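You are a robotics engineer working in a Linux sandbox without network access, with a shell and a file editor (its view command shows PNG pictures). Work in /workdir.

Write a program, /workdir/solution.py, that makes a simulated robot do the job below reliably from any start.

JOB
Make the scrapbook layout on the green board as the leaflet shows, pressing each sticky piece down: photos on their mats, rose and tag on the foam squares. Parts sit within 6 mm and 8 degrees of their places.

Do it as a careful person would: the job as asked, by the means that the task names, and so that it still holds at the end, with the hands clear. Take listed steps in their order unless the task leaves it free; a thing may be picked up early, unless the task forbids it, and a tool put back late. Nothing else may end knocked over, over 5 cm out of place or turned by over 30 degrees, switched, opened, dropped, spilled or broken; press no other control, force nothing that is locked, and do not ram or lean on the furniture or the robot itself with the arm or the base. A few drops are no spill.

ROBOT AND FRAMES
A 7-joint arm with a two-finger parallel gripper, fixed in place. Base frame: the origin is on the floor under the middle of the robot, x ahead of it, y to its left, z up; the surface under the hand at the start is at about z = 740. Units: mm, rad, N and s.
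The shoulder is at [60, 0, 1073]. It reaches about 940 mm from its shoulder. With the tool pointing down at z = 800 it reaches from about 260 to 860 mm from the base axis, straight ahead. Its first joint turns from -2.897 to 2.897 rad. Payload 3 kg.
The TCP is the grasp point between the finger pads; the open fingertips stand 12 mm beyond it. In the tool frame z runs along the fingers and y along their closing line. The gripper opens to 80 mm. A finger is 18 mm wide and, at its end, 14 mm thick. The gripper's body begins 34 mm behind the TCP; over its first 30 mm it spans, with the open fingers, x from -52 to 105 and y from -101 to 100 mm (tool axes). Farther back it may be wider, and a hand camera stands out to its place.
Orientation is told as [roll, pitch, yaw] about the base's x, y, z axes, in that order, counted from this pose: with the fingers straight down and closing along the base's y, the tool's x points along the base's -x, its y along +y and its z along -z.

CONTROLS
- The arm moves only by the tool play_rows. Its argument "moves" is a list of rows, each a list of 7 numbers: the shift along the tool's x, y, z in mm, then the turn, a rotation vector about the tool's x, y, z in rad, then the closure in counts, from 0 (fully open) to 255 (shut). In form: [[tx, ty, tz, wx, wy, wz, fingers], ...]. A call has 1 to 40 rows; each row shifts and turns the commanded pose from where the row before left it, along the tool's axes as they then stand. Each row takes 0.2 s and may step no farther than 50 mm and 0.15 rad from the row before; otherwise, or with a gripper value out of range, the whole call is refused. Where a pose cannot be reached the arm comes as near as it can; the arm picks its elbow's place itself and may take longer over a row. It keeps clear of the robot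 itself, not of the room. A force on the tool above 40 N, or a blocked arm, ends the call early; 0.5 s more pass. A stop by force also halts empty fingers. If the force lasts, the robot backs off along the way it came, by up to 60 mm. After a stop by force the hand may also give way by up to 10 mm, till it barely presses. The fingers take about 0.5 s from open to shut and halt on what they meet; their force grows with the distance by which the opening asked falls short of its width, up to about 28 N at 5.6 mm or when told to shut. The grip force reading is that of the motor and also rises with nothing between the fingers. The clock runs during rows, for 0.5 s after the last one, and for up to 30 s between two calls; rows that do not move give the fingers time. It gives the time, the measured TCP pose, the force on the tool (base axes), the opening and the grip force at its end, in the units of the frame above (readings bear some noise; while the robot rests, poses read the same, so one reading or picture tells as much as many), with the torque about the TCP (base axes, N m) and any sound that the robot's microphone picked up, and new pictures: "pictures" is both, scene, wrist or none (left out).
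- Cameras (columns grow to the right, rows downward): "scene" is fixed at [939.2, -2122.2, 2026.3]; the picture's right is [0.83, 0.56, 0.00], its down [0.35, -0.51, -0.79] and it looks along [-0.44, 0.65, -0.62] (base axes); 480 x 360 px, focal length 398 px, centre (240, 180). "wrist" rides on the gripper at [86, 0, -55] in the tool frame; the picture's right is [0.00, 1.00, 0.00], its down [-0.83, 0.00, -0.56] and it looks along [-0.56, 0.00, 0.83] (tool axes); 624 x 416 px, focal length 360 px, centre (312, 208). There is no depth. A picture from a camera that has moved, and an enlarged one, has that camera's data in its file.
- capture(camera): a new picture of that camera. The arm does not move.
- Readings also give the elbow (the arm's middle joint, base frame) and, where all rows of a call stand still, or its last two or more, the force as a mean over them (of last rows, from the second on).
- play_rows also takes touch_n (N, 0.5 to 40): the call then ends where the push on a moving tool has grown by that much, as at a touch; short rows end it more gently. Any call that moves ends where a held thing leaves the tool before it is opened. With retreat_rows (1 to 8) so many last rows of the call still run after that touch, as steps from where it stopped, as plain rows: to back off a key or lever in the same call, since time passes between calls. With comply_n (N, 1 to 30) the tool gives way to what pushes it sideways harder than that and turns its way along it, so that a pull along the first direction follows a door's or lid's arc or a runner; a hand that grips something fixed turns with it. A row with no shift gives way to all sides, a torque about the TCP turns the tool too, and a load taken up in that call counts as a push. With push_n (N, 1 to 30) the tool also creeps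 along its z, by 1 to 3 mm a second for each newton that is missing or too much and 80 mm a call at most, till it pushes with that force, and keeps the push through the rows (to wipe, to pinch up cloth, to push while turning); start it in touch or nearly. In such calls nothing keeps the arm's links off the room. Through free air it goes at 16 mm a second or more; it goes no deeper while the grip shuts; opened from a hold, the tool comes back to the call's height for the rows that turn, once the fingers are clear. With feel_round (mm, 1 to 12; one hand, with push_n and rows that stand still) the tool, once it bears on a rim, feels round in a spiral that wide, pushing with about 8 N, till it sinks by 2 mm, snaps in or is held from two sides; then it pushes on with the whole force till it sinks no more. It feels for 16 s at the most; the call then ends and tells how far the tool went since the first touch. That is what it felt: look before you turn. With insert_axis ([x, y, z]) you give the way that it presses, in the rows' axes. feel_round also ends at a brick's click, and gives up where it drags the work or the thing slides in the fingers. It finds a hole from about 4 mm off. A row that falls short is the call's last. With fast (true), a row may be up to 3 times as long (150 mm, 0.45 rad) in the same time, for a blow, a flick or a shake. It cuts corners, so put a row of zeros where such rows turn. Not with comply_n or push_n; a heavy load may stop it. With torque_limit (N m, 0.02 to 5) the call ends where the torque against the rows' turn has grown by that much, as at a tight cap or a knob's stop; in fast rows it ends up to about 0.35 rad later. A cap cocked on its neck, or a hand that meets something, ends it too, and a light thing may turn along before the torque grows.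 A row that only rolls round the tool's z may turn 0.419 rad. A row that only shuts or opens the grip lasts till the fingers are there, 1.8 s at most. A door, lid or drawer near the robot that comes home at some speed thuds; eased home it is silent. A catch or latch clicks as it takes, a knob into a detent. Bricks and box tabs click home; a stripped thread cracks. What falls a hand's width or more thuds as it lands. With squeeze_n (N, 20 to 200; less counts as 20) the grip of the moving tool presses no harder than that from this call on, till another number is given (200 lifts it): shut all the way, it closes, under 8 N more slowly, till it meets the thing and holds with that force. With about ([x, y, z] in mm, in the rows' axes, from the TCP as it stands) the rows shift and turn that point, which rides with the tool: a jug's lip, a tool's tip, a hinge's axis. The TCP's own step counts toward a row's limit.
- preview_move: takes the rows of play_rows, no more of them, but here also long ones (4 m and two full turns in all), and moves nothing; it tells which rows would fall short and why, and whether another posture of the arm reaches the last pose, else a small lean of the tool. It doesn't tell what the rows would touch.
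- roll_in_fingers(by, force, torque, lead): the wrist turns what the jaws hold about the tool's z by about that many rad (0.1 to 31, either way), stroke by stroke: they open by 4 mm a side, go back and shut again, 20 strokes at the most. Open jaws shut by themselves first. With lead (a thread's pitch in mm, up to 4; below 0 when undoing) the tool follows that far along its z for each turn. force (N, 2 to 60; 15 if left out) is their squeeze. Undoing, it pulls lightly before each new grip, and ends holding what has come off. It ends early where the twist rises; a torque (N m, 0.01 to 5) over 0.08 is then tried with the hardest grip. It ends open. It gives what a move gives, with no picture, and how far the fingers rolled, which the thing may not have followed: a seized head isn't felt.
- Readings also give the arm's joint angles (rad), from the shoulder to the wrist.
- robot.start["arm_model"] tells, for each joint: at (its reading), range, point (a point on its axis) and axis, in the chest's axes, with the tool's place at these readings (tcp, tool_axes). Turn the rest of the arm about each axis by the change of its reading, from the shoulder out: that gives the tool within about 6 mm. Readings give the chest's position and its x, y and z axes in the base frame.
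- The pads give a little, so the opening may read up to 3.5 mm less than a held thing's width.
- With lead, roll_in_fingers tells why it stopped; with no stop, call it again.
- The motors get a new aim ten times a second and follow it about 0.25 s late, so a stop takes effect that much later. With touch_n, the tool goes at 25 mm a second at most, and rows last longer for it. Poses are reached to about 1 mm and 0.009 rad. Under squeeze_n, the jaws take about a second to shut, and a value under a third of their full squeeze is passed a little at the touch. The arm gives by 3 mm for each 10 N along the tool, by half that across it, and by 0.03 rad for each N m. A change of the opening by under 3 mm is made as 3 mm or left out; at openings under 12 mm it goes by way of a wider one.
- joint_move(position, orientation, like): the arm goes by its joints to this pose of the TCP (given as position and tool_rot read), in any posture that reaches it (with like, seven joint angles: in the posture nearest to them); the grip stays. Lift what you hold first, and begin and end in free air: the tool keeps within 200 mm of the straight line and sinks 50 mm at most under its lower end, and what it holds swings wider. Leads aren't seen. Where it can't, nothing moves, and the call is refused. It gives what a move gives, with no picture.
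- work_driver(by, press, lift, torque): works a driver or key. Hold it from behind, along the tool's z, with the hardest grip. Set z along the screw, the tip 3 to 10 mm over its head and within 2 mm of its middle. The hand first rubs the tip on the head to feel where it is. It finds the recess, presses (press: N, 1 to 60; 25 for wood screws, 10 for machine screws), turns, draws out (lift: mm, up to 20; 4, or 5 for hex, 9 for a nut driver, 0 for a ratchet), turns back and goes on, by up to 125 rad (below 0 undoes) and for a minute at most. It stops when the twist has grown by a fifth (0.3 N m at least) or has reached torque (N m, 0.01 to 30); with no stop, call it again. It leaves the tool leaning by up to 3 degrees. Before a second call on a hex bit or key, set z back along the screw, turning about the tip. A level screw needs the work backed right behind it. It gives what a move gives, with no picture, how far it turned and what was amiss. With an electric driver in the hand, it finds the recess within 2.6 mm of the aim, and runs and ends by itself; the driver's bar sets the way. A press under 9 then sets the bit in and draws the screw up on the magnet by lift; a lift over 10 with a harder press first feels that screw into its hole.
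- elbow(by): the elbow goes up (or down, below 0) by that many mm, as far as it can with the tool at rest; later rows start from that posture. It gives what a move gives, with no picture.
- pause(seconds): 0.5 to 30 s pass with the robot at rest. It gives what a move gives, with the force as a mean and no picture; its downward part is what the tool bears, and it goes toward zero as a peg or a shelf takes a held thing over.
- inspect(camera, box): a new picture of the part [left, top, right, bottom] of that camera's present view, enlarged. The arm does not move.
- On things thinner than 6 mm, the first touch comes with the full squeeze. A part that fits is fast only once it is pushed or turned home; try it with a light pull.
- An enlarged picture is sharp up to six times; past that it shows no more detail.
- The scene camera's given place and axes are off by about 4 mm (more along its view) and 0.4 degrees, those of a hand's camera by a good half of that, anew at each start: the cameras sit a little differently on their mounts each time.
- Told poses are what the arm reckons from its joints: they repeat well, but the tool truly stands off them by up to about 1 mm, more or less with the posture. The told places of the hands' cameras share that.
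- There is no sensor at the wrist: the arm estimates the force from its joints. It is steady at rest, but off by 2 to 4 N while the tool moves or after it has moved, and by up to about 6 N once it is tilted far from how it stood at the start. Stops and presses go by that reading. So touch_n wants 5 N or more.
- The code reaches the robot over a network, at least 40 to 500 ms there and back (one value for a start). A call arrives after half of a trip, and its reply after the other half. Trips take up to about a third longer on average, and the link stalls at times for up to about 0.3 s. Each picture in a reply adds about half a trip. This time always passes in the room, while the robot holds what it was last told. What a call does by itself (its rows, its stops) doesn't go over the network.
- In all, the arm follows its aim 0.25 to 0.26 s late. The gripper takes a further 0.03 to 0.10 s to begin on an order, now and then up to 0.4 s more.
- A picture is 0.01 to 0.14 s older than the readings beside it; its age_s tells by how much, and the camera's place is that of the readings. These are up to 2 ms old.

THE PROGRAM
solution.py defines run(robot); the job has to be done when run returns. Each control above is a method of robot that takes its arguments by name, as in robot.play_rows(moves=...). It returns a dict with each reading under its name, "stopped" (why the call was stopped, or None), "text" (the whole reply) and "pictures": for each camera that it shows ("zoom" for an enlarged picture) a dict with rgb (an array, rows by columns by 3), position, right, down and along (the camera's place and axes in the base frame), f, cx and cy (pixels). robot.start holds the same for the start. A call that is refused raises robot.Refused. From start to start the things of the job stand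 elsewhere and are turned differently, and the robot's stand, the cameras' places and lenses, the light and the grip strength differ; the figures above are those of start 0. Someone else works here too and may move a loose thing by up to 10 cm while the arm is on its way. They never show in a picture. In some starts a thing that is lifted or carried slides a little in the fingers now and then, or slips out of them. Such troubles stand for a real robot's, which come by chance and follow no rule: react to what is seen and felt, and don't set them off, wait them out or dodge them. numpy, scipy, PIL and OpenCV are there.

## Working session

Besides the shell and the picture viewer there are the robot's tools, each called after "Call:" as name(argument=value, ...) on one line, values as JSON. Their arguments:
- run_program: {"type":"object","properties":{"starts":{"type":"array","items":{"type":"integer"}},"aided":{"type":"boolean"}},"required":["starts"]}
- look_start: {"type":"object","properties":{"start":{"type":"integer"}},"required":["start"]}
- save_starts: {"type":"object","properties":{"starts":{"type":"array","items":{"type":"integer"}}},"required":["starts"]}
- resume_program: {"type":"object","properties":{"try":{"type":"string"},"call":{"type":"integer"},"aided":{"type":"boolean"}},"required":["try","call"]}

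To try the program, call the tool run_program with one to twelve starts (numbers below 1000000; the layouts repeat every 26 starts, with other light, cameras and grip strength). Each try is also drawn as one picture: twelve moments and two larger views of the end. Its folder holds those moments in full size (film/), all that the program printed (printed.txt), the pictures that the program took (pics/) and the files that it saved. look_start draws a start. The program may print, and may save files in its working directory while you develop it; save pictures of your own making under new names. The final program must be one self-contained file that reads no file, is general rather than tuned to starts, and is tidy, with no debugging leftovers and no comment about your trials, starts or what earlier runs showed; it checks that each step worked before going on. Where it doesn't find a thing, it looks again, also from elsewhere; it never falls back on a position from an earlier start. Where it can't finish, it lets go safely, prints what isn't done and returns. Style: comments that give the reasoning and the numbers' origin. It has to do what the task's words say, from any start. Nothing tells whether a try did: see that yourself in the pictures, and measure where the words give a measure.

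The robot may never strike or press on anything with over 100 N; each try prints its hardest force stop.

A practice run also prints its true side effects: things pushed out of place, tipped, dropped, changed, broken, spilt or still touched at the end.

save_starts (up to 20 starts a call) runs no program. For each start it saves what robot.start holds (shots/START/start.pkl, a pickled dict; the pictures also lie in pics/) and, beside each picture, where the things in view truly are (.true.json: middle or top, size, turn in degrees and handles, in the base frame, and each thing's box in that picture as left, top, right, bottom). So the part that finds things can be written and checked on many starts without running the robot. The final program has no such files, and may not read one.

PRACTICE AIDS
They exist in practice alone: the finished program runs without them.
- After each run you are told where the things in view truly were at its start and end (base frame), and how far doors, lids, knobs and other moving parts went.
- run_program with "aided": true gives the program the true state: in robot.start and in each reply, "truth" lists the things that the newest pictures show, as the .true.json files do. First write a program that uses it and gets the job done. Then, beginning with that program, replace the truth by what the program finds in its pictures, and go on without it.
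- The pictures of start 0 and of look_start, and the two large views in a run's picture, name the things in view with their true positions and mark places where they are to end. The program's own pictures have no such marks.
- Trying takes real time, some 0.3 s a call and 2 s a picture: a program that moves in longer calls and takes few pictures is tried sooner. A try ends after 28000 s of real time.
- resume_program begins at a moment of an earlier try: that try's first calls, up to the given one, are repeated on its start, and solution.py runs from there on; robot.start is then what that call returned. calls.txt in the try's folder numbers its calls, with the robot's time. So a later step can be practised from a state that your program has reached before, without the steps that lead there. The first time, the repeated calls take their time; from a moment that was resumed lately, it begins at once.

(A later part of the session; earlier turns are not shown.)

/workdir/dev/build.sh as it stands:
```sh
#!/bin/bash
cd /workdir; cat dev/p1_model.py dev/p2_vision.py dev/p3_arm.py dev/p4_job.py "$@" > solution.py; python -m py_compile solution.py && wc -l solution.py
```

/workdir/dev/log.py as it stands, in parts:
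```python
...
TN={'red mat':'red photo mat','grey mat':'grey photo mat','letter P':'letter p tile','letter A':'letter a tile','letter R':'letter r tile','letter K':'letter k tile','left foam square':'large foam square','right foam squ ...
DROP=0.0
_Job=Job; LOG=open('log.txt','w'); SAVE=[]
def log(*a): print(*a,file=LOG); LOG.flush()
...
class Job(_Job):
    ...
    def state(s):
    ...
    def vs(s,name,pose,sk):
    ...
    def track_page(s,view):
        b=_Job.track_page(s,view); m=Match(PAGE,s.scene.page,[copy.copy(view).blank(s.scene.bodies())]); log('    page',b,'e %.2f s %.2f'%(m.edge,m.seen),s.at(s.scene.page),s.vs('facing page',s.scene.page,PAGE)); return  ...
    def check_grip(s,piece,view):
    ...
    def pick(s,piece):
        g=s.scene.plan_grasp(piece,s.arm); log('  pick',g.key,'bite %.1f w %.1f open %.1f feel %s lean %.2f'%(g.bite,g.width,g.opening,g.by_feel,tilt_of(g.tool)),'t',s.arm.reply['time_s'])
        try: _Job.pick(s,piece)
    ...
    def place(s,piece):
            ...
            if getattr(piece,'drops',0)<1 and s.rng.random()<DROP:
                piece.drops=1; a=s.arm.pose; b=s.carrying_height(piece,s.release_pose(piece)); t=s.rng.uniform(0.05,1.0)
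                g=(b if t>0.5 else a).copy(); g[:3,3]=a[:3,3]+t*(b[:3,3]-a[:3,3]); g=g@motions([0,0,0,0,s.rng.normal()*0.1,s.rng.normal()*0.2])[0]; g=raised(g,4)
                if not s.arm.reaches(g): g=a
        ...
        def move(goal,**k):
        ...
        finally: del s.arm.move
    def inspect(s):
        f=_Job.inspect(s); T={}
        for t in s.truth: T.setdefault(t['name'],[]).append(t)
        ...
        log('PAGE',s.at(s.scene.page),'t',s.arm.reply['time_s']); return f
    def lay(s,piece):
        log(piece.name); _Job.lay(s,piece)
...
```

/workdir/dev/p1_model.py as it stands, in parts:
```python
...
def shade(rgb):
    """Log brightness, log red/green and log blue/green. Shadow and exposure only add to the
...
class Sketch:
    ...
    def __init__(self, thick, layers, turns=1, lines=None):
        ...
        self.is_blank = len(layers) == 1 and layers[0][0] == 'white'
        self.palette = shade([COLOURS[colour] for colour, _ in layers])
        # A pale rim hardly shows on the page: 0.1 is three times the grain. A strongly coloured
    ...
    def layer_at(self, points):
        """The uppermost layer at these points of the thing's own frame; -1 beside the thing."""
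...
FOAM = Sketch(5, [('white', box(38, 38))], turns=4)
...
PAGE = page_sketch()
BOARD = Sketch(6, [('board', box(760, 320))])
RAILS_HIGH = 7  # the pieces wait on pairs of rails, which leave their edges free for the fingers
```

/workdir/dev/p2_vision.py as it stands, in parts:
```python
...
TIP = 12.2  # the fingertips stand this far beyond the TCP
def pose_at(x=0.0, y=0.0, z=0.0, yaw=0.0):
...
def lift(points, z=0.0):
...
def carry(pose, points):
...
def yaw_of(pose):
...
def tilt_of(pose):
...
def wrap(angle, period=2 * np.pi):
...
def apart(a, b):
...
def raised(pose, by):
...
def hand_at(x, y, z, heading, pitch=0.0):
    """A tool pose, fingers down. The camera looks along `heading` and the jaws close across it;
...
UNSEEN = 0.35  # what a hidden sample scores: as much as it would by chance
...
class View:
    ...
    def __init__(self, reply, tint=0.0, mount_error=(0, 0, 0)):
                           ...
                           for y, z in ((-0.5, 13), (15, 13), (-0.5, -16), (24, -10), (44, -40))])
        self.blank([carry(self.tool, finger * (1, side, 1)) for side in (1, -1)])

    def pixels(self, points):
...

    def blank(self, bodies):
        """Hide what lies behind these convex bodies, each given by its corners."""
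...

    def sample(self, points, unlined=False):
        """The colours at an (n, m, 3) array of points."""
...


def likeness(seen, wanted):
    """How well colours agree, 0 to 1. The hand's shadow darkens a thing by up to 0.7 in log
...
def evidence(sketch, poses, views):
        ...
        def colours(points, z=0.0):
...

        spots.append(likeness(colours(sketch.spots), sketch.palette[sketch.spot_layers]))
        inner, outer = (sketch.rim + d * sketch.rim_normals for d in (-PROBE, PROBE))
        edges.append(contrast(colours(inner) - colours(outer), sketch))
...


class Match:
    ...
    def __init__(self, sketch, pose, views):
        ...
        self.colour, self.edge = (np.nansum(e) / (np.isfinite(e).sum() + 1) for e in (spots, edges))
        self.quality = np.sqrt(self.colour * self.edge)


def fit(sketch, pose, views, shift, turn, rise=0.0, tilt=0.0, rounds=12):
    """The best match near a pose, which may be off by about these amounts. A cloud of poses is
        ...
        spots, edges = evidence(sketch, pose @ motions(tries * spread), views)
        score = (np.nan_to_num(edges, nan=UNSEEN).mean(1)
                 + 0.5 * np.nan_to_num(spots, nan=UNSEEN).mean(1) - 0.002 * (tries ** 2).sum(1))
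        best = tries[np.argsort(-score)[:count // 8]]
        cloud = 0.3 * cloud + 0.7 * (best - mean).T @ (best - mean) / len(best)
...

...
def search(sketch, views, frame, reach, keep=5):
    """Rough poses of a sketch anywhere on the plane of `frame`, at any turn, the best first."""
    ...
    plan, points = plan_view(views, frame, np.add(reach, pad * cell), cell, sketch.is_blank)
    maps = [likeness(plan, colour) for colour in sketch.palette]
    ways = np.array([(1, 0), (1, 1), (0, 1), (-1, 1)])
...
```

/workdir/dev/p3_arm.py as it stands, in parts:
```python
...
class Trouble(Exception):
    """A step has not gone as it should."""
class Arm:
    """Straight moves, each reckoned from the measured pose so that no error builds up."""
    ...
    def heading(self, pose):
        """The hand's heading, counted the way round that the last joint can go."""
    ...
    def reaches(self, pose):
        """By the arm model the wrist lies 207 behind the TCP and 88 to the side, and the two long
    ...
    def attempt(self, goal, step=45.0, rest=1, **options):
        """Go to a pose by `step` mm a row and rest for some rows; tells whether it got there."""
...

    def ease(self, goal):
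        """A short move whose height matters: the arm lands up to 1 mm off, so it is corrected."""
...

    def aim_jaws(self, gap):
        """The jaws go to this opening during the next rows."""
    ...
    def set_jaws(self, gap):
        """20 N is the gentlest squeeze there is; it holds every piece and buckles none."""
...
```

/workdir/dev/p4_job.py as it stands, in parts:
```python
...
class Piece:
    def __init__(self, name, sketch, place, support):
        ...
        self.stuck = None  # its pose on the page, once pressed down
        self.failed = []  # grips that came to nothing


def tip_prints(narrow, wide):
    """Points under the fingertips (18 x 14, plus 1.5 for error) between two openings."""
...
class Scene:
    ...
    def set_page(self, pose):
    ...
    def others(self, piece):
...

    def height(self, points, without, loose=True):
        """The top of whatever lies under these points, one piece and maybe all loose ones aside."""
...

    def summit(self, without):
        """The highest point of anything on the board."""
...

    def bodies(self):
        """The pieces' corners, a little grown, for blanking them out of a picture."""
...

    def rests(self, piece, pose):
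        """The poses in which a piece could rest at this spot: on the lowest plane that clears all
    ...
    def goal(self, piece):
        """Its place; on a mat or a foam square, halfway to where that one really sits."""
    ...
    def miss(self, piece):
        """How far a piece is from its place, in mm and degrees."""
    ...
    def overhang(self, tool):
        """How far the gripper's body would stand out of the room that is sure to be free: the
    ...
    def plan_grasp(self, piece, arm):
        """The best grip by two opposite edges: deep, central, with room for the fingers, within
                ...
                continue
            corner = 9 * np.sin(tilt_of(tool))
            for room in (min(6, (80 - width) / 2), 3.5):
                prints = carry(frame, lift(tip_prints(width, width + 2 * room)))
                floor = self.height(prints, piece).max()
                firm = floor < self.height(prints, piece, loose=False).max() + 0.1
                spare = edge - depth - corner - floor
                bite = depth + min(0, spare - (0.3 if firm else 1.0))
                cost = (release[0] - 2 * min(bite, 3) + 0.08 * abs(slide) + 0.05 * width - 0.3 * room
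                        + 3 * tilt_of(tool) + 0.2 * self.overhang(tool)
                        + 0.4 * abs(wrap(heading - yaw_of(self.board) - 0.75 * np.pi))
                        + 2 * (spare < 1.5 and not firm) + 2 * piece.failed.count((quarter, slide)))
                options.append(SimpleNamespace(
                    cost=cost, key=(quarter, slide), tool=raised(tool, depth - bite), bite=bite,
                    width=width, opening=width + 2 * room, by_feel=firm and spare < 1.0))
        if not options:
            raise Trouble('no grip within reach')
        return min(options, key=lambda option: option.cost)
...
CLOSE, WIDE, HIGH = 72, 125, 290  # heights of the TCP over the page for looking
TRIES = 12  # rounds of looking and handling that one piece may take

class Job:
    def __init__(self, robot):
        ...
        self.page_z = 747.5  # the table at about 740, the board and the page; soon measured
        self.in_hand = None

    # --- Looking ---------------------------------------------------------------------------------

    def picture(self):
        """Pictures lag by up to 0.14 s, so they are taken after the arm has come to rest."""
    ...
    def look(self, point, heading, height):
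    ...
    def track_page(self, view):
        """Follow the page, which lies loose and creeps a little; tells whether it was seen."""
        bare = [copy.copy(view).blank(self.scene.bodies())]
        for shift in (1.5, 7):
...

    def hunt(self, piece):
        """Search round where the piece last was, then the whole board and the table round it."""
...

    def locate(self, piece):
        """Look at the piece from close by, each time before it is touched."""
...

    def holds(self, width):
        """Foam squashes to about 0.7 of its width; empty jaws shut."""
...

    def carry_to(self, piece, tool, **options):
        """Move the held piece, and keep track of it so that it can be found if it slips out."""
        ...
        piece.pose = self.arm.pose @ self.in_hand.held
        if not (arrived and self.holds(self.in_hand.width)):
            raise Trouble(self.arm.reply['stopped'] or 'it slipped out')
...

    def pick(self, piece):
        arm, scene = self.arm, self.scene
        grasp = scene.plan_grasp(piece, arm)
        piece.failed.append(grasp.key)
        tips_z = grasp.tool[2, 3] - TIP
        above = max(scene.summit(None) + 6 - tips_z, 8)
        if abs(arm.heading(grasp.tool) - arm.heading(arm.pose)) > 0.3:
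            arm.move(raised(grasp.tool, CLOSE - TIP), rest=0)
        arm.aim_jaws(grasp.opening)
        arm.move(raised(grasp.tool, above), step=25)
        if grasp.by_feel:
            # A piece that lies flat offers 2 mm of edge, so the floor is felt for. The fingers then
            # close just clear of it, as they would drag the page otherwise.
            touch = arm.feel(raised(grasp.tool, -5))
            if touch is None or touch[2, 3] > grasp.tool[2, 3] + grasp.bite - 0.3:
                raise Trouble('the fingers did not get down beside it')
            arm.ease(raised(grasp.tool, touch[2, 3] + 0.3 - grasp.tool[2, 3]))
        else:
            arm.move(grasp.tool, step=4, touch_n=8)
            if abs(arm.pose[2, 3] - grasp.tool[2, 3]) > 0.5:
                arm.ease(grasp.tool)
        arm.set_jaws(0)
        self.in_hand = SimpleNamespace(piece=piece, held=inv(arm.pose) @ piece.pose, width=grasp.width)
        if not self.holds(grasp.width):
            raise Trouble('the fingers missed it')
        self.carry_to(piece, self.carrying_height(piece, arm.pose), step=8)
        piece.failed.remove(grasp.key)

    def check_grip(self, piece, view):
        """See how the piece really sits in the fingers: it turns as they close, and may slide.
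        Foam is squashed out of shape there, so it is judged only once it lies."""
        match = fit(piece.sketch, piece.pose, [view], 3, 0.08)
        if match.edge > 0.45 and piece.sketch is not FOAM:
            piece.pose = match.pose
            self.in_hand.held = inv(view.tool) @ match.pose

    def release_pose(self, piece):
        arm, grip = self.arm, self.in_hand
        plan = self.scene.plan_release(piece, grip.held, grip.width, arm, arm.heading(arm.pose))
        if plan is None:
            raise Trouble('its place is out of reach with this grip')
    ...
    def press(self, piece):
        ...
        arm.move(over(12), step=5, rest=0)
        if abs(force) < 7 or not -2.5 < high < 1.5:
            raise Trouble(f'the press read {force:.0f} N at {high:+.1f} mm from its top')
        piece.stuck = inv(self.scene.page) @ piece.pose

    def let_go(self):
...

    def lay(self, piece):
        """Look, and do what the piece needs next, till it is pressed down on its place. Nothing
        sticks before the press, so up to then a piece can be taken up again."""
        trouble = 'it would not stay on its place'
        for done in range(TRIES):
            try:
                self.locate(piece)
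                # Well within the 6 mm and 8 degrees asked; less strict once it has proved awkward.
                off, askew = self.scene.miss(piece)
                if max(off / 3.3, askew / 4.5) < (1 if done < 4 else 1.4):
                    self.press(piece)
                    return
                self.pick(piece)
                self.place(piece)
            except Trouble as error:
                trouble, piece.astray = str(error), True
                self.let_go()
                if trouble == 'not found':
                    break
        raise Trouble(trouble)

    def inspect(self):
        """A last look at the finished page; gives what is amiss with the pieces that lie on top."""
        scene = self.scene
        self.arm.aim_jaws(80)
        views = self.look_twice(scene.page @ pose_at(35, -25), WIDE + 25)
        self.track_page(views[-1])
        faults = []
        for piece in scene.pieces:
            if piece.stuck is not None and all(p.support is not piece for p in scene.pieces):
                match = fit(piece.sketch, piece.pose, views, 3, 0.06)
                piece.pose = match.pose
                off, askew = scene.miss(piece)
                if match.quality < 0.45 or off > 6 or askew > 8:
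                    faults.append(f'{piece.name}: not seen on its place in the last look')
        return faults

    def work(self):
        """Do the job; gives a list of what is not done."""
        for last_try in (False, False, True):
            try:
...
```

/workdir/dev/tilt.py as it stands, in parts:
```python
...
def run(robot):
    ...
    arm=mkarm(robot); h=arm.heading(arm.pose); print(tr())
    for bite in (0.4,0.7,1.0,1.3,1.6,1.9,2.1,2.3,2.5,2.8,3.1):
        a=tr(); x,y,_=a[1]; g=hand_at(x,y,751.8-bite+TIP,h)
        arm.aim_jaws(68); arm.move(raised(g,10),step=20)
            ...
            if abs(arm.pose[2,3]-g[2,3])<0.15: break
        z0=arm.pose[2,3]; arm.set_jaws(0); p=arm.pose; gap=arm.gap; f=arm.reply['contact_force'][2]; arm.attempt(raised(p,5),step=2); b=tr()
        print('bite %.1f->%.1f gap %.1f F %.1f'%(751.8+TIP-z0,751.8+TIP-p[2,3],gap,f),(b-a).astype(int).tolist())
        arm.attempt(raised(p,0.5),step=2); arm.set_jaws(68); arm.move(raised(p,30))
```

```bash
cd /workdir
python - <<'EOF'
s=open('dev/tilt.py').read()
s=s.replace("for bite in (0.4,0.7,1.0,1.3,1.6,1.9,2.1,2.3,2.5,2.8,3.1):","for bite,op in [(b,o) for o in (49.9,49.55,49.2) for b in (0.5,0.8,1.1,1.4)]:")
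s=s.replace("arm.set_jaws(0); p=arm.pose;","arm.set_jaws(op); p=arm.pose; gf=arm.reply['gripper_force'];")
s=s.replace("arm.attempt(raised(p,5),step=2); b=tr()","arm.attempt(raised(p,8),step=4); arm.attempt(pose_at(0,40,8)@p,step=25); arm.attempt(raised(p,8),step=25); b=tr()")
s=s.replace("print('bite %.1f->%.1f gap %.1f F %.1f'%(751.8+TIP-z0,751.8+TIP-p[2,3],gap,f)","print('op %.1f bite %.1f->%.1f gap %.1f G %.1f'%(op,751.8+TIP-z0,751.8+TIP-p[2,3],gap,gf)")
s=s.replace("x,y,_=a[1]","x,y,_=a[0]")
open('dev/tilt.py','w').write(s)
EOF
dev/build.sh dev/tilt.py
```

```text
1116 solution.py
```

Call:
resume_program(try="013_start116", call=72, aided=true)

```text
start 116: the program ran to its end; ended at 288 s after 158 calls; force stops 0; side effects: none; picture: runs/021_start116/film.png
truly, at the start (base frame, mm): grey photo mat middle [570.0, 430.0, 754.0], turned -90.0 degrees; azalea photo middle [570.0, 325.0, 754.0], turned -90.0 degrees; red photo mat middle [465.0, 425.0, 754.0], turned -90.0 degrees; lake photo middle [370.0, 425.0, 754.0], turned -90.0 degrees; large foam square middle [465.0, 315.0, 755.0], turned -90.0 degrees; chipboard rose middle [375.0, 320.0, 754.0], turned -90.0 degrees; journaling tag middle [390.0, -225.0, 754.0], turned -90.0 degrees; facing page middle [480.0, 100.0, 747.0], turned -90.0 degrees; green project board middle [480.0, 100.0, 746.0], turned -90.0 degrees
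truly, at the end (base frame, mm): grey photo mat middle [439.0, 96.0, 748.0], turned -90.0 degrees; red photo mat middle [402.0, 6.0, 748.0], turned -89.0 degrees; lake photo middle [402.0, 6.0, 750.0], turned -89.0 degrees; journaling tag middle [390.0, -225.0, 754.0], turned -90.0 degrees; green project board middle [480.0, 100.0, 746.0], turned -90.0 degrees; facing page middle [484.0, 101.0, 747.0], turned -89.0 degrees; scrapbook layout leaflet middle [773.0, 211.0, 873.0], turned -95.0 degrees
[[397.   6. 750.]
 [397.   6. 748.]
 [480. 100. 747.]]
op 49.9 bite 0.6->0.2 gap 49.3 G 0.2 [[0, 0, 0], [0, 0, 0], [0, 0, 0]]
op 49.9 bite 0.4->0.2 gap 49.3 G 0.6 [[0, 0, 0], [0, 0, 0], [0, 0, 0]]
op 49.9 bite 1.0->0.4 gap 49.3 G 0.0 [[0, 0, 0], [0, 0, 0], [0, 0, 0]]
op 49.9 bite 1.5->1.5 gap 50.0 G 1.1 [[0, 0, 0], [0, 0, 0], [0, 0, 0]]
op 49.5 bite 0.5->0.2 gap 48.6 G 0.1 [[0, 0, 0], [0, 0, 0], [0, 0, 0]]
op 49.5 bite 0.8->0.3 gap 49.3 G 0.2 [[1, 0, 0], [0, 0, 0], [1, 0, 0]]
op 49.5 bite 0.1->0.1 gap 49.3 G 0.0 [[0, 0, 0], [1, 0, 0], [0, 1, 0]]
op 49.5 bite 1.3->1.2 gap 50.0 G 1.6 [[1, 0, 0], [0, 0, 0], [0, 0, 0]]
op 49.2 bite 0.4->0.3 gap 49.7 G 0.1 [[0, 0, 0], [1, 0, 0], [1, 0, 0]]
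op 49.2 bite 0.8->0.3 gap 48.6 G 0.6 [[1, 0, 0], [1, 0, 0], [0, 0, 0]]
op 49.2 bite 0.9->0.5 gap 49.3 G 0.1 [[1, 0, 0], [0, 0, 0], [1, 0, 0]]
op 49.2 bite 0.6->0.4 gap 49.3 G 0.4 [[1, 0, 0], [2, 0, 0], [1, 0, 0]]
```

```bash
cd /workdir
cat > dev/tilt.py <<'EOF'


def mkarm(robot):
    arm=Arm.__new__(Arm); arm.robot,arm.reply,arm.closure=robot,robot.play_rows(moves=[[0]*7]),0
    arm.shoulder=np.array([60,0,1073.]); arm.twist_range=np.array([-2.077,3.648]); return arm
def run(robot):
    T={}
    def tr(n):
        T.update({t['name']:t for t in robot.capture(camera='wrist')['truth']}); return np.array([T[k]['centre'][:2]+[T[k]['yaw']] for k in(n,'facing page')])
    arm=mkarm(robot); arm.set_jaws(0)
    def shove(n,ang,e,z):
        a=tr(n); f=pose_at(*a[0,:2],0,np.radians(a[1,2]+ang)); h=min((yaw_of(f),yaw_of(f)+np.pi),key=lambda x:abs(wrap(x-np.radians(a[1,2]+135))))
        at=lambda d,up=0: hand_at(*carry(f,(e+9+d,0,0))[:2],z+TIP+up,h)
        arm.move(at(4,50)); arm.move(at(4,6),step=20); arm.ease(at(4)); arm.move(at(-7),step=0.7); arm.move(at(4),step=2); arm.move(at(4,50),step=20); b=tr(n)
        print(n,ang,(b-a).astype(int).tolist())
    shove('journaling tag',0,22,752.6); shove('journaling tag',180,22,752.6); shove('journaling tag',-90,35,752.6); shove('chipboard rose',180,34,752.6)
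    shove('letter k tile',90,21,748.6); shove('letter r tile',90,21,748.6); shove('lake photo',-90,25,749.9)
EOF
dev/build.sh dev/tilt.py
```

```text
1114 solution.py
```

Call:
resume_program(try="013_start116", call=273, aided=true)

```text
start 116: the program ran to its end; ended at 497 s after 66 calls; force stops 0; side effects: none; picture: runs/022_start116/film.png
truly, at the start (base frame, mm): grey photo mat middle [570.0, 430.0, 754.0], turned -90.0 degrees; azalea photo middle [570.0, 325.0, 754.0], turned -90.0 degrees; red photo mat middle [465.0, 425.0, 754.0], turned -90.0 degrees; lake photo middle [370.0, 425.0, 754.0], turned -90.0 degrees; large foam square middle [465.0, 315.0, 755.0], turned -90.0 degrees; chipboard rose middle [375.0, 320.0, 754.0], turned -90.0 degrees; journaling tag middle [390.0, -225.0, 754.0], turned -90.0 degrees; facing page middle [480.0, 100.0, 747.0], turned -90.0 degrees; green project board middle [480.0, 100.0, 746.0], turned -90.0 degrees
truly, at the end (base frame, mm): grey photo mat middle [438.0, 88.0, 748.0], turned -90.0 degrees; azalea photo middle [438.0, 88.0, 750.0], turned -89.0 degrees; red photo mat middle [401.0, -2.0, 748.0], turned -89.0 degrees; lake photo middle [401.0, -2.0, 750.0], turned -89.0 degrees; large foam square middle [466.0, 143.0, 750.0], turned -88.0 degrees; chipboard rose middle [467.0, 142.0, 753.0], turned -89.0 degrees; journaling tag middle [458.0, 0.0, 753.0], turned -89.0 degrees; leaf sprig middle [396.0, 155.0, 748.0], turned -90.0 degrees; letter p tile middle [525.0, 97.0, 749.0], turned -89.0 degrees; letter r tile middle [526.0, 13.0, 749.0], turned -89.0 degrees; letter k tile middle [527.0, -31.0, 749.0], turned -89.0 degrees; facing page middle [483.0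, 93.0, 747.0], turned -89.0 degrees; green project board middle [480.0, 100.0, 746.0], turned -90.0 degrees
journaling tag 0 [[0, 7, 0], [0, 7, 0]]
journaling tag 180 [[0, -8, 0], [0, -8, 0]]
journaling tag -90 [[7, 0, 1], [5, 1, 1]]
chipboard rose 180 [[-1, -8, 1], [0, -7, 0]]
letter k tile 90 [[-6, -7, 0], [-5, -1, -1]]
letter r tile 90 [[-6, -1, 0], [-4, 0, 0]]
lake photo -90 [[8, -1, 1], [6, 1, 1]]
```

```bash
cd /workdir
python - <<'EOF'
def sub(s,a,b,n=1):
    assert s.count(a)>=1,a
    return s.replace(a,b)
def between(s,a,b,new):
    i=s.index(a); j=s.index(b,i); return s[:i]+new+s[j:]
p='dev/p1_model.py'; s=open(p).read()
s=sub(s,"""        self.palette = shade(""","""        # With no print to know it by, a blank thing has to be of its colour all over.
        self.colour_weight = 3 if self.is_blank else 1
        self.palette = shade(""")
open(p,'w').write(s)

p='dev/p2_vision.py'; s=open(p).read()
s=sub(s,"""        spots.append(likeness(colours(sketch.spots), sketch.palette[sketch.spot_layers]))
""","""        spots.append(likeness(view.sample(lift(sketch.spots) @ turn + shift),
                              sketch.palette[sketch.spot_layers]))
""")
s=sub(s,"np.sqrt(self.colour * self.edge)","np.sqrt(self.colour ** sketch.colour_weight * self.edge)")
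s=sub(s,"""        score = (np.nan_to_num(edges, nan=UNSEEN).mean(1)
                 + 0.5 * np.nan_to_num(spots, nan=UNSEEN).mean(1) - 0.002 * (tries ** 2).sum(1))
""","""        colour, edge = (np.nan_to_num(e, nan=UNSEEN).mean(1) for e in (spots, edges))
        score = edge + 0.5 * colour - 0.002 * (tries ** 2).sum(1)
""")
s=sub(s,"maps = [likeness(plan, colour) for colour in sketch.palette]","maps = [sketch.colour_weight * likeness(plan, colour) for colour in sketch.palette]")
s=between(s,"    def blank(self, bodies):","    def sample(",'''    def without(self, bodies):
        """A copy with all hidden that lies behind these convex bodies, each given by its corners."""
        mask = np.zeros(self.colours.shape[:2], np.uint8)
        for corners in bodies:
            hull = cv2.convexHull(np.clip(self.pixels(corners), -3e4, 3e4))
            cv2.fillConvexPoly(mask, hull.astype(np.int32), 1)
        view = copy.copy(self)
        view.colours, view.unlined = (np.where(mask[..., None], np.float32(np.nan), image)
                                      for image in (self.colours, self.unlined))
        return view

''')
s=sub(s,"""        self.blank([carry(self.tool, finger * (1, side, 1)) for side in (1, -1)])
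""","""        bare = self.without([carry(self.tool, finger * (1, side, 1)) for side in (1, -1)])
        self.colours, self.unlined = bare.colours, bare.unlined
""")
open(p,'w').write(s)

p='dev/p3_arm.py'; s=open(p).read()
s=between(s,"    def ease(self, goal):","    def aim_jaws(",'''    def ease(self, goal, within):
        """Get the height right: the arm lands up to 1 mm off, and sticks and slips over so short a
        way. Gives False if 1.5 mm of downward corrections have not brought it down."""
        asked = 0.0
        for _ in range(10):
            error = self.pose[2, 3] - goal[2, 3]
            if abs(error) < within:
                break
            if error > 0 and asked > 1.5:
                return False
            asked += min(error, 1.0)
            self.move(raised(goal, max(0.0, error - 1.0)))
        return True

''')
open(p,'w').write(s)

p='dev/p4_job.py'; s=open(p).read()
s=sub(s,"""        self.failed = []  # grips that came to nothing
""","""        self.brushed = False  # whether the fingers may have loosened it since
        self.failed = []  # grips that came to nothing
        self.deeper = 0.0  # what they have taught about the height for a tight grip

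    def body(self):
        \"\"\"Its corners, a little grown, for blanking it out of a picture.\"\"\"
        rim = self.sketch.rim + self.sketch.rim_normals
        return carry(self.pose, np.vstack([lift(rim), lift(rim, -self.sketch.thick)]))


def top_of(sketch, pose, points):
    \"\"\"The height of a thing's top over these points; zero beside it.\"\"\"
    own = (points[:, :2] - pose[:2, 3]) @ inv(pose[:2, :2]).T
    return np.where(sketch.layer_at(own) >= 0, pose[2, 3] + own @ pose[2, :2], 0)
""")
s=between(s,"    def height(self, points","    def summit(",'''    def cover(self, piece):
        """The piece that has been stuck on top of this one, or None."""
        return next((p for p in self.pieces if p.support is piece and p.stuck is not None), None)

    def height(self, points, without):
        """The top of whatever lies under these points, one piece aside."""
        things = [(BOARD, self.board), (PAGE, self.page), *self.rails]
        things += [(other.sketch, other.pose) for other in self.others(without)]
        table = self.board[2, 3] - BOARD.thick
        return np.max([top_of(*thing, points) for thing in things], 0).clip(table)

''')
s=between(s,"    def bodies(self):","    def rests(","")
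s=between(s,"            corner = 9 * np.sin","        if not options:",'''            corner = 9 * np.sin(tilt_of(tool))
            for room in (min(6, (80 - width) / 2), 3.5):
                # The prints reach 2 mm in under the edges: what lies there would be gripped too.
                prints = carry(frame, lift(tip_prints(width - 4, width + 2 * room)))
                spare = edge - depth - corner - self.height(prints, piece).max()
                bite = depth + min(0, spare - 0.3)
                near = [other for other in self.others(piece)
                        if top_of(other.sketch, other.pose, prints).max() > edge - bite - corner - 1.2]
                cost = (release[0] - 2 * min(bite, 3) + 0.08 * abs(slide) + 0.05 * width - 0.3 * room
                        + 3 * tilt_of(tool) + 0.2 * self.overhang(tool) + 1.5 * len(near)
                        + 0.4 * abs(wrap(heading - yaw_of(self.board) - 0.75 * np.pi))
                        + 0.7 * piece.failed.count((quarter, slide)))
                options.append(SimpleNamespace(
                    cost=cost, key=(quarter, slide), tool=raised(tool, depth - bite), width=width,
                    opening=width + 2 * room, tight=spare < 1.0, near=near))
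''')
s=sub(s,"bare = [copy.copy(view).blank(self.scene.bodies())]","bare = [view.without([piece.body() for piece in self.scene.others(None)])]")
s=sub(s,"TRIES = 12 ","TRIES = 16 ")
s=between(s,"    def hunt(self, piece):","    def locate(",'''    def sightings(self, piece, views, middle, reach):
        """The three likeliest spots for a piece in these pictures, lying low or on rails."""
        rough = [pose for z in (0, RAILS_HIGH - PAGE.thick) for pose in
                 search(piece.sketch, views, raised(middle, z + piece.sketch.thick), reach, 6)]
        spots = []
        for match in sorted((self.settle(piece, p, views) for p in rough), key=lambda m: -m.quality):
            if match.quality > 0.4 and all(apart(match.pose, pose) > 10 for pose in spots):
                spots.append(match.pose)
        return spots[:3]

    def guesses(self, piece):
        """Where it last was, then round there, then all over the board and the table round it."""
        board = self.scene.board
        if piece.pose is not None:
            yield piece.pose
            middle = pose_at(*piece.pose[:2, 3], self.page_z, yaw_of(board))
            yield from self.sightings(piece, self.look_twice(middle, WIDE), middle, (110, 110))
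        for _ in range(2):
            yield from self.sightings(piece, self.survey(), board, BOARD.size / 2 + 80)

    def hunt(self, piece):
        """Find a piece that may lie anyhow; each guess is checked from close by."""
        for guess in self.guesses(piece):
            close = self.look_twice(guess, CLOSE)
            self.track_page(close[-1])
            match = self.settle(piece, guess, close, free=True)
            if self.believes(piece, match, close):
                piece.pose, piece.astray = match.pose, False
                return
        raise Trouble('not found')

''')
s=between(s,"    def holds(self, width):","    def carry_to(",'''    def holds(self):
        """Empty jaws shut; on foam, which squashes most, they stop at about 0.7 of its width."""
        return self.arm.gap > 0.5 * self.in_hand.width

''')
s=sub(s,"self.holds(self.in_hand.width)","self.holds()")
s=between(s,"    def pick(self, piece):","    def check_grip(",'''    def pick(self, piece):
        """Take a piece by its edges and lift it. One that lies flat offers only 2 mm of edge: the
        rounded fingertips ride over it if they are 1 mm too high, and take what is under it as
        well if they touch that. So after a failure the next grip is made higher or deeper."""
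        arm, scene = self.arm, self.scene
        grasp = scene.plan_grasp(piece, arm)
        piece.failed.append(grasp.key)
        tool = raised(grasp.tool, -piece.deeper * grasp.tight)
        if abs(arm.heading(tool) - arm.heading(arm.pose)) > 0.3:
            arm.move(raised(tool, CLOSE - TIP), rest=0)
        arm.aim_jaws(grasp.opening)
        arm.move(raised(tool, max(scene.summit(None) + 6 - tool[2, 3] + TIP, 8)), step=25)
        arm.move(raised(tool, 0.7 * grasp.tight), step=4, touch_n=8)
        for other in grasp.near:
            other.brushed = other.stuck is not None

        def failure(deeper, what):
            piece.deeper = np.clip(piece.deeper + deeper * grasp.tight, -1, 1.5)
            return Trouble(what)

        if not arm.ease(tool, 0.15 if grasp.tight else 0.5):
            raise failure(-0.3, 'the fingers did not get down beside it')
        arm.set_jaws(0)
        tool = arm.pose
        self.in_hand = SimpleNamespace(piece=piece, held=inv(tool) @ piece.pose, width=grasp.width)
        if arm.gap > grasp.width + 2:
            raise failure(-0.4, 'the fingers closed on something wider')
        try:
            self.carry_to(piece, self.carrying_height(piece, tool), step=8)
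        except Trouble:
            raise failure(0.25, 'the fingers did not keep hold of it') from None
        if grasp.near and self.came_along(piece, grasp.near, tool):
            self.carry_to(piece, raised(tool, 1), step=5)
            raise failure(-0.3, 'the piece under it came along')
        piece.failed.remove(grasp.key)

    def came_along(self, piece, others, gripped_at):
        """Whether one of these others was lifted too. 20 mm up, the camera sees in underneath."""
        self.carry_to(piece, raised(gripped_at, 20), step=8)
        views = [self.picture().without([piece.body()])]
        moved = self.arm.pose @ inv(gripped_at)
        for other in others:
            stayed, lifted = (fit(other.sketch, pose, views, 1.5, 0.03, rounds=8)
                              for pose in (other.pose, moved @ other.pose))
            if lifted.quality > max(0.45, stayed.quality):
                return True
        return False

''')
s=sub(s,"""        if abs(force) < 7 or not -2.5 < high < 1.5:
""","""        # The force reading is off by up to 5 N; the height is true to 0.6 mm.
        if force < 4 or not -1.5 < high < 1.1:
""")
s=sub(s,"""        piece.stuck = inv(self.scene.page) @ piece.pose
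""","""        piece.stuck, piece.brushed = inv(self.scene.page) @ piece.pose, False
        if piece.support:
            piece.support.brushed = False
""")
s=between(s,"    def lay(self, piece):","def run(robot):",'''    def lay(self, piece):
        """Look, and do what the piece needs next, till it is pressed down on its place. Nothing
        sticks before the press, so up to then a piece can be taken up again."""
        trouble, piece.stuck = 'it would not stay on its place', None
        for done in range(TRIES):
            try:
                self.locate(piece)
                # Well within the 6 mm and 8 degrees asked; less strict once it has proved awkward.
                off, askew = self.scene.miss(piece)
                if max(off / 3.3, askew / 4.5) < (1 if done < 4 else 1.4):
                    self.press(piece)
                    return
                self.pick(piece)
                self.place(piece)
            except Trouble as error:
                trouble, piece.astray = str(error), True
                self.let_go()
                if trouble == 'not found':
                    break
        self.faults[piece.name] = trouble

    def mend(self):
        """Check and press again what the fingers may have loosened, through what is stuck on it."""
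        for piece in self.scene.pieces:
            if piece.brushed:
                piece.brushed = False
                self.lay(self.scene.cover(piece) or piece)

    def restore_page(self):
        """Pressing and gripping make the page creep. It is slid back with two fingertips set wide
        apart on its bare stripes. A page that is far off was put there by someone, and stays."""
        arm, scene = self.arm, self.scene
        for _ in range(2):
            self.track_page(self.look(scene.page[:3, 3], yaw_of(scene.page) + np.pi / 2, WIDE))
            home = raised(scene.board, PAGE.thick)
            drift = apart(home, scene.page) + 130 * abs(yaw_of(inv(home) @ scene.page))
            start, end = (page @ hand_at(0, 90, TIP, np.pi / 2) for page in (scene.page, home))
            if not (3 < drift < 25 and arm.reaches(start)):
                return
            arm.set_jaws(60)
            arm.move(raised(start, 12), step=25)
            arm.move(raised(start, -2), step=3)
            arm.move(pose_at(z=arm.pose[2, 3] - end[2, 3]) @ end, step=1, rest=2)
            arm.move(raised(arm.pose, 20), step=5)
            arm.set_jaws(80)
            scene.set_page(home)

    def amiss(self):
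        """A look over the whole page; gives the pressed pieces that are not seen on their places.
        The foam squares are hidden by then, and the mats show only as borders."""
        scene = self.scene
        self.arm.aim_jaws(80)
        views = self.look_twice(scene.page @ pose_at(35, -25), WIDE + 25)
        self.track_page(views[-1])
        pressed, wrong = [piece for piece in scene.pieces if piece.stuck is not None], []
        for piece in pressed:
            if piece.sketch is not FOAM:
                above = [p.body() for p in pressed if p.pose[2, 3] > piece.pose[2, 3] + 1.5]
                match = fit(piece.sketch, piece.pose, [v.without(above) for v in views], 3, 0.06)
                piece.pose = match.pose
                off, askew = scene.miss(piece)
                if match.edge < 0.4 or off > 5.5 or askew > 7.5:
                    wrong.append(piece)
        return wrong

    def work(self):
        for last_try in (False, False, True):
            try:
                self.find_page()
                self.calibrate()
                break
            except Trouble:
                if last_try:
                    raise
        self.take_stock()
        for piece in self.scene.pieces:
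            if piece.support and piece.support.stuck is None:
                self.faults[piece.name] = f'the {piece.support.name} is not down'
            else:
                self.lay(piece)
                self.mend()
        self.restore_page()
        wrong = self.amiss()
        if wrong:
            for piece in wrong:
                piece.brushed = True
            self.mend()
            for piece in self.amiss():
                self.faults[piece.name] = 'not seen on its place in the last look'


''')
s=s[:s.index("def run(robot):")]+'''def run(robot):
    job = Job(robot)
    try:
        job.work()
    except (Trouble, robot.Refused) as error:
        print(f'Stopped early: {error}')
    job.let_go()
    undone = [f'{piece.name} ({job.faults.get(piece.name, "not laid")})' for piece in job.scene.pieces
              if piece.stuck is None or piece.name in job.faults]
    print('Not done: ' + ', '.join(undone) if undone else 'All pieces are pressed down on their places.')
'''
s=sub(s,"""        self.in_hand = None

    # --- Looking""","""        self.in_hand = None
        self.faults = {}  # by piece: why it is not done

    # --- Looking""")
open(p,'w').write(s)

p='dev/log.py'; s=open(p).read()
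s=sub(s,"[copy.copy(view).blank(s.scene.bodies())]","[view.without([p.body() for p in s.scene.others(None)])]")
s=sub(s,"""'bite %.1f w %.1f open %.1f feel %s lean %.2f'%(g.bite,g.width,g.opening,g.by_feel,tilt_of(g.tool))""","""'bite %.1f+%.1f w %.1f open %.1f tight %s lean %.2f'%(piece.pose[2,3]+TIP-g.tool[2,3],piece.deeper,g.width,g.opening,g.tight,tilt_of(g.tool)),[o.name for o in g.near]""")
s=sub(s,"def inspect(s):\n        f=_Job.inspect(s); T={}","def amiss(s):\n        f=_Job.amiss(s); T={}; log('END amiss',[p.name for p in f]) if f else 0")
s=sub(s,"    def lay(s,piece):","""    def came_along(s,piece,others,at):
        b=_Job.came_along(s,piece,others,at); n=len(SAVE)-1
        log('    ALONG',b,[(o.name,s.vs(o.name,o.pose,o.sketch)) for o in others],'v',n); SAVE.append(dict(kind='along',piece=piece.name,others=[o.name for o in others],moved=s.arm.pose@inv(at),views=[n],state=s.state())); return b
    def restore_page(s):
        log('PAGE before',s.at(s.scene.page)); _Job.restore_page(s)
    def lay(s,piece):""")
s=sub(s,"t=s.rng.uniform(0.05,1.0)\n","t=s.rng.uniform(0.05,1.0) if s.rng.random()<0.55 else 1-s.rng.uniform(4,35)/apart(a,b)\n")
s=sub(s,"DROP=0.0","DROP=0.6")
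open(p,'w').write(s)
EOF
cat > dev/sum.sh <<'EOF'
#!/bin/bash
for d in "$@"; do echo "== $d: $(cat $d/printed.txt | head -5 | cut -c1-300)"; awk '/^[a-z]/&&!/^(page|cal|stock|cpu)/{if(o!="")print n": "o; n=$0;o=""} /FORCED/{o=o"D "} /TROUBLE place/&&!/forced/{o=o"SLIP "} /TROUBLE pick/{o=o"x("$3$5$6$7") "} /TROUBLE press/{o=o"PRESS("$6" "$9") "} /HUNT/{o=o"h "} /see .* False/{o=o"- "} /ALONG/{o=o"A"substr($2,1,1)" "} /page False/{o=o"pg? "} /^  pick/&&/tight True/{o=o"t "} /^(END|PAGE|cpu)/{if(o!="")print n": "o;o="";print substr($0,1,220)}' $d/log.txt | sed 's/thefingers//g' | tr '\n' '|'; echo; done
EOF
dev/build.sh dev/log.py; python -m pyflakes solution.py 2>/dev/null | head -5
```

```text
1269 solution.py
```

Call:
run_program(starts=[203,214,227], aided=true)

```text
start 203: the program ran to its end; ended at 1277 s after 728 calls; force stops 0; side effects: none; picture: runs/023_start203/film.png
truly, at the start (base frame, mm): grey photo mat middle [570.0, 480.0, 754.0], turned -90.0 degrees; azalea photo middle [570.0, 375.0, 754.0], turned -90.0 degrees; red photo mat middle [465.0, 475.0, 754.0], turned -90.0 degrees; lake photo middle [370.0, 475.0, 754.0], turned -90.0 degrees; large foam square middle [365.0, -65.0, 755.0], turned -90.0 degrees; journaling tag middle [390.0, -175.0, 754.0], turned -90.0 degrees; leaf sprig middle [460.0, -90.0, 754.0], turned -90.0 degrees; letter p tile middle [595.0, -185.0, 754.0], turned -90.0 degrees; letter a tile middle [595.0, -50.0, 754.0], turned -90.0 degrees; letter r tile middle [505.0, -185.0, 754.0], turned -90.0 degrees; letter k tile middle [595.0, -118.0, 754.0], turned -90.0 degrees; facing page middle [480.0, 150.0, 747.0], turned -90.0 degrees; green project board middle [480.0, 150.0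, 746.0], turned -90.0 degrees
truly, at the end (base frame, mm): grey photo mat middle [398.0, 134.0, 748.0], turned -90.0 degrees; azalea photo middle [399.0, 133.0, 750.0], turned -89.0 degrees; red photo mat middle [365.0, 47.0, 748.0], turned -90.0 degrees; lake photo middle [324.0, 125.0, 748.0], turned -75.0 degrees; chipboard rose middle [427.0, 189.0, 753.0], turned -90.0 degrees; journaling tag middle [421.0, 47.0, 753.0], turned -89.0 degrees; leaf sprig middle [357.0, 202.0, 748.0], turned -91.0 degrees; letter p tile middle [487.0, 145.0, 749.0], turned -91.0 degrees; letter a tile middle [487.0, 103.0, 749.0], turned -89.0 degrees; letter r tile middle [487.0, 60.0, 749.0], turned -89.0 degrees; letter k tile middle [490.0, 17.0, 749.0], turned -89.0 degrees; facing page middle [444.0, 141.0, 747.0], turned -89.0 degrees; green project board middle [479.0, 150.0, 746.0], turned -90.0 degrees; scrapbook layout leaflet middle [787.0, 273.0, 873.0], turned -83.0 degrees
Not done: lake photo (the fingers did not keep hold of it)

start 214: the program ran to its end; ended at 656 s after 449 calls; force stops 0; side effects: none; picture: runs/023_start214/film.png
truly, at the start (base frame, mm): grey photo mat middle [134.0, 813.0, 754.0], turned -45.0 degrees; azalea photo middle [209.0, 739.0, 754.0], turned -45.0 degrees; red photo mat middle [64.0, 735.0, 754.0], turned -45.0 degrees; lake photo middle [-4.0, 668.0, 754.0], turned -45.0 degrees; large foam square middle [141.0, 658.0, 755.0], turned -45.0 degrees; large foam square middle [375.0, 283.0, 755.0], turned -45.0 degrees; chipboard rose middle [74.0, 598.0, 754.0], turned -45.0 degrees; journaling tag middle [470.0, 223.0, 754.0], turned -45.0 degrees; leaf sprig middle [460.0, 332.0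, 754.0], turned -45.0 degrees; letter a tile middle [527.0, 456.0, 754.0], turned -45.0 degrees; letter r tile middle [559.0, 297.0, 754.0], turned -45.0 degrees; letter k tile middle [575.0, 408.0, 754.0], turned -45.0 degrees
truly, at the end (base frame, mm): grey photo mat middle [277.0, 482.0, 748.0], turned -44.0 degrees; azalea photo middle [276.0, 483.0, 750.0], turned -44.0 degrees; red photo mat middle [316.0, 393.0, 748.0], turned -45.0 degrees; lake photo middle [315.0, 393.0, 750.0], turned -45.0 degrees; chipboard rose middle [260.0, 541.0, 753.0], turned -45.0 degrees; journaling tag middle [354.0, 433.0, 753.0], turned -45.0 degrees; leaf sprig middle [202.0, 500.0, 748.0], turned -46.0 degrees; letter p tile middle [334.0, 550.0, 749.0], turned -45.0 degrees; letter a tile middle [363.0, 520.0, 749.0], turned -45.0 degrees; letter r tile middle [393.0, 490.0, 749.0], turned -45.0 degrees; letter k tile middle [423.0, 459.0, 749.0], turned -45.0 degrees; facing page middle [306.0, 517.0, 747.0], turned -45.0 degrees; green project board middle [304.0, 516.0, 746.0], turned -45.0 degrees; scrapbook layout leaflet middle [551.0, 741.0, 873.0], turned -40.0 degrees
All pieces are pressed down on their places.

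start 227: the program ran to its end; ended at 756 s after 474 calls; force stops 0; side effects: none; picture: runs/023_start227/film.png
truly, at the start (base frame, mm): grey photo mat middle [670.0, 530.0, 754.0], turned -90.0 degrees; azalea photo middle [670.0, 425.0, 754.0], turned -90.0 degrees; red photo mat middle [565.0, 525.0, 754.0], turned -90.0 degrees; lake photo middle [470.0, 525.0, 754.0], turned -90.0 degrees; large foam square middle [565.0, 415.0, 755.0], turned -90.0 degrees; large foam square middle [465.0, -15.0, 755.0], turned -90.0 degrees; chipboard rose middle [475.0, 420.0, 754.0], turned -90.0 degrees; journaling tag middle [490.0, -125.0, 754.0], turned -90.0 degrees; leaf sprig middle [560.0, -40.0, 754.0], turned -90.0 degrees; letter p tile middle [695.0, -135.0, 754.0], turned -90.0 degrees; letter a tile middle [695.0, 0.0, 754.0], turned -90.0 degrees; letter r tile middle [605.0, -135.0, 754.0], turned -90.0 degrees; letter k tile middle [695.0, -68.0, 754.0], turned -90.0 degrees; facing page middle [580.0, 200.0, 747.0], turned -90.0 degrees; green project board middle [580.0, 200.0, 746.0], turned -90.0 degrees
truly, at the end (base frame, mm): grey photo mat middle [537.0, 195.0, 748.0], turned -89.0 degrees; azalea photo middle [537.0, 195.0, 750.0], turned -90.0 degrees; red photo mat middle [499.0, 107.0, 748.0], turned -90.0 degrees; lake photo middle [499.0, 105.0, 750.0], turned -90.0 degrees; chipboard rose middle [565.0, 250.0, 753.0], turned -89.0 degrees; journaling tag middle [555.0, 107.0, 753.0], turned -89.0 degrees; leaf sprig middle [495.0, 262.0, 748.0], turned -91.0 degrees; letter p tile middle [624.0, 204.0, 749.0], turned -90.0 degrees; letter a tile middle [623.0, 162.0, 749.0], turned -90.0 degrees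; letter r tile middle [624.0, 119.0, 749.0], turned -90.0 degrees; letter k tile middle [625.0, 76.0, 749.0], turned -90.0 degrees; facing page middle [581.0, 200.0, 747.0], turned -90.0 degrees; green project board middle [580.0, 200.0, 746.0], turned -90.0 degrees; scrapbook layout leaflet middle [913.0, 260.0, 873.0], turned -79.0 degrees
All pieces are pressed down on their places.
```

```bash
cd /workdir
dev/sum.sh runs/023_*; awk '/^lake photo/{f=1} /^azalea/{f=0} f' runs/023_start203/log.txt | grep -v -E "HUNT|    page" | cut -c1-150 | sed -n 3,24p
```

```text
== runs/023_start203: Not done: lake photo (the fingers did not keep hold of it)
lake photo: D h t x(thedidnotkeep) h - t x(thedidnotkeep) h t x(thedidnotkeep) h t x(thedidnotkeep) h t x(thedidnotkeep) h t x(thedidnotget) h t x(thedidnotget) h t x(thedidnotkeep) h pg? - pg? t x(thedidnotget) h pg? t x(thedidnotget) h pg? t x(stoppedrow5:the) h t x(thedidnotkeep) h t x(thedidnotkeep) h t x(thedidnotkeep) h t x(thedidnotkeep) |leaf sprig: D h - t |letter A: D h t |letter R: D h - t x(thedidnotkeep) h t x(thedidnotkeep) h t |letter K: D h - t |left foam square: D h t |right foam square: D h t |tag: D h - t AF |rose: D h t AF |PAGE before [8.6 -35.5 1.5 0.9]|END red ma 2.0/-1, grey m 1.6/-1, lake p 88.8/14, azalea 2.2/0, leaf s 0.5/-2, P 1.3/-2, A 0.4/0, R 0.5/0, K 1.8/0, left f unseen, right  unseen, tag 1.4/0, rose 1.7/-1|PAGE [8.9 -35.4 1.5 1.0] t 1274.0|cpu 61.455440196000005|
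== runs/023_start214: All pieces are pressed down on their places.
lake photo: D h - t AF |azalea photo: D h - - - - t |letter A: D h t |letter K: D h t |left foam square: D h - t |right foam square: D h t AF |PAGE before [0.1 1.9 1.5 0.3]|END red ma 1.6/0, grey m 0.8/1, lake p 0.7/0, azalea 2.2/1, leaf s 0.7/-1, P 1.2/0, A 0.9/0, R 1.5/0, K 1.3/0, left f unseen, right  unseen, tag 0.9/0, rose 0.7/0|PAGE [-0.1 1.5 1.5 0.2] t 653.5|cpu 39.907779952999995|
== runs/023_start227: All pieces are pressed down on their places.
red mat: D h t |azalea photo: D h - t AF |leaf sprig: D h t |letter P: D h t |letter A: D h - t |letter R: D h - t |letter K: D h t |left foam square: D h t |rose: D h t |PAGE before [-1.4 1.7 1.5 0.4]|END red ma 1.0/0, grey m 1.0/1, lake p 1.0/0, azalea 1.0/0, leaf s 0.0/-1, P 1.0/0, A 1.0/0, R 1.4/0, K 2.2/0, left f unseen, right  unseen, tag 1.0/1, rose 0.0/1|PAGE [-1.1 1.3 1.5 0.3] t 753.5|cpu 36.545457039|
  pick (1, 0) bite 4.0+0.0 w 50.0 open 62.0 tight False lean 0.00 [] t 116.3
  FORCED DROP at [8.4 -87.3 29.2 16.9]
  TROUBLE place forced gap 0.7 [41.6 -87.8 29.2 16.9]
  see lake photo True q 0.78 c 0.69 e 0.88 s 2.00 [6.8 -87.6 5.5 15.8] err [-0.1 0.5 1.1] yaw -0.1 tilt 4/3 v [22, 23]
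  pick (1, 0) bite 1.7+0.0 w 49.9 open 61.9 tight True lean 0.00 ['grey mat'] t 142.2
  TROUBLE pick the fingers did not keep hold of it gap 0.0 dz 18.7
  see lake photo False q 0.12 c 0.04 e 0.37 s 2.00 [5.6 -92.3 5.2 15.8] err [-5.2 18.9 0.8] yaw -0.1 tilt 3/2 v [26, 27]
  see lake photo True q 0.80 c 0.70 e 0.90 s 2.00 [10.9 -111.1 4.6 15.9] err [0.0 0.0 0.2] yaw -0.1 tilt 2/2 v [31, 32]
  pick (1, -6) bite 0.8+0.2 w 50.0 open 62.0 tight True lean 0.00 ['grey mat'] t 182.4
  TROUBLE pick the fingers did not keep hold of it gap 0.0 dz 18.4
  see lake photo True q 0.82 c 0.75 e 0.90 s 2.00 [14.6 -124.8 3.5 15.1] err [-0.2 0.2 1.1] yaw 0.2 tilt 0/0 v [35, 36]
  pick (3, 0) bite -0.3+0.5 w 50.0 open 62.0 tight True lean 0.00 ['grey mat'] t 206.4
  TROUBLE pick the fingers did not keep hold of it gap 0.0 dz 18.5
  see lake photo True q 0.79 c 0.71 e 0.89 s 2.00 [14.7 -124.8 3.5 15.1] err [-0.1 0.3 1.1] yaw 0.2 tilt 0/0 v [39, 40]
  pick (1, 6) bite -0.3+0.8 w 50.0 open 62.0 tight True lean 0.00 ['grey mat'] t 230.6
  TROUBLE pick the fingers did not keep hold of it gap 0.0 dz 16.9
  see lake photo True q 0.81 c 0.73 e 0.90 s 2.00 [17.1 -134.7 3.5 15.3] err [0.2 0.4 1.1] yaw 0.4 tilt 0/0 v [43, 44]
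  pick (1, 0) bite -0.3+1.0 w 50.0 open 62.0 tight True lean 0.00 ['grey mat'] t 251.5
  TROUBLE pick the fingers did not keep hold of it gap 0.0 dz 17.5
  see lake photo True q 0.80 c 0.71 e 0.90 s 2.00 [17.4 -135.8 3.5 15.3] err [-0.4 0.3 1.1] yaw 0.4 tilt 0/0 v [47, 48]
  pick (3, -6) bite -0.3+1.2 w 50.0 open 62.0 tight True lean 0.00 ['grey mat'] t 274.8
  TROUBLE pick the fingers did not get down beside it gap 61.8 dz -0.7
```

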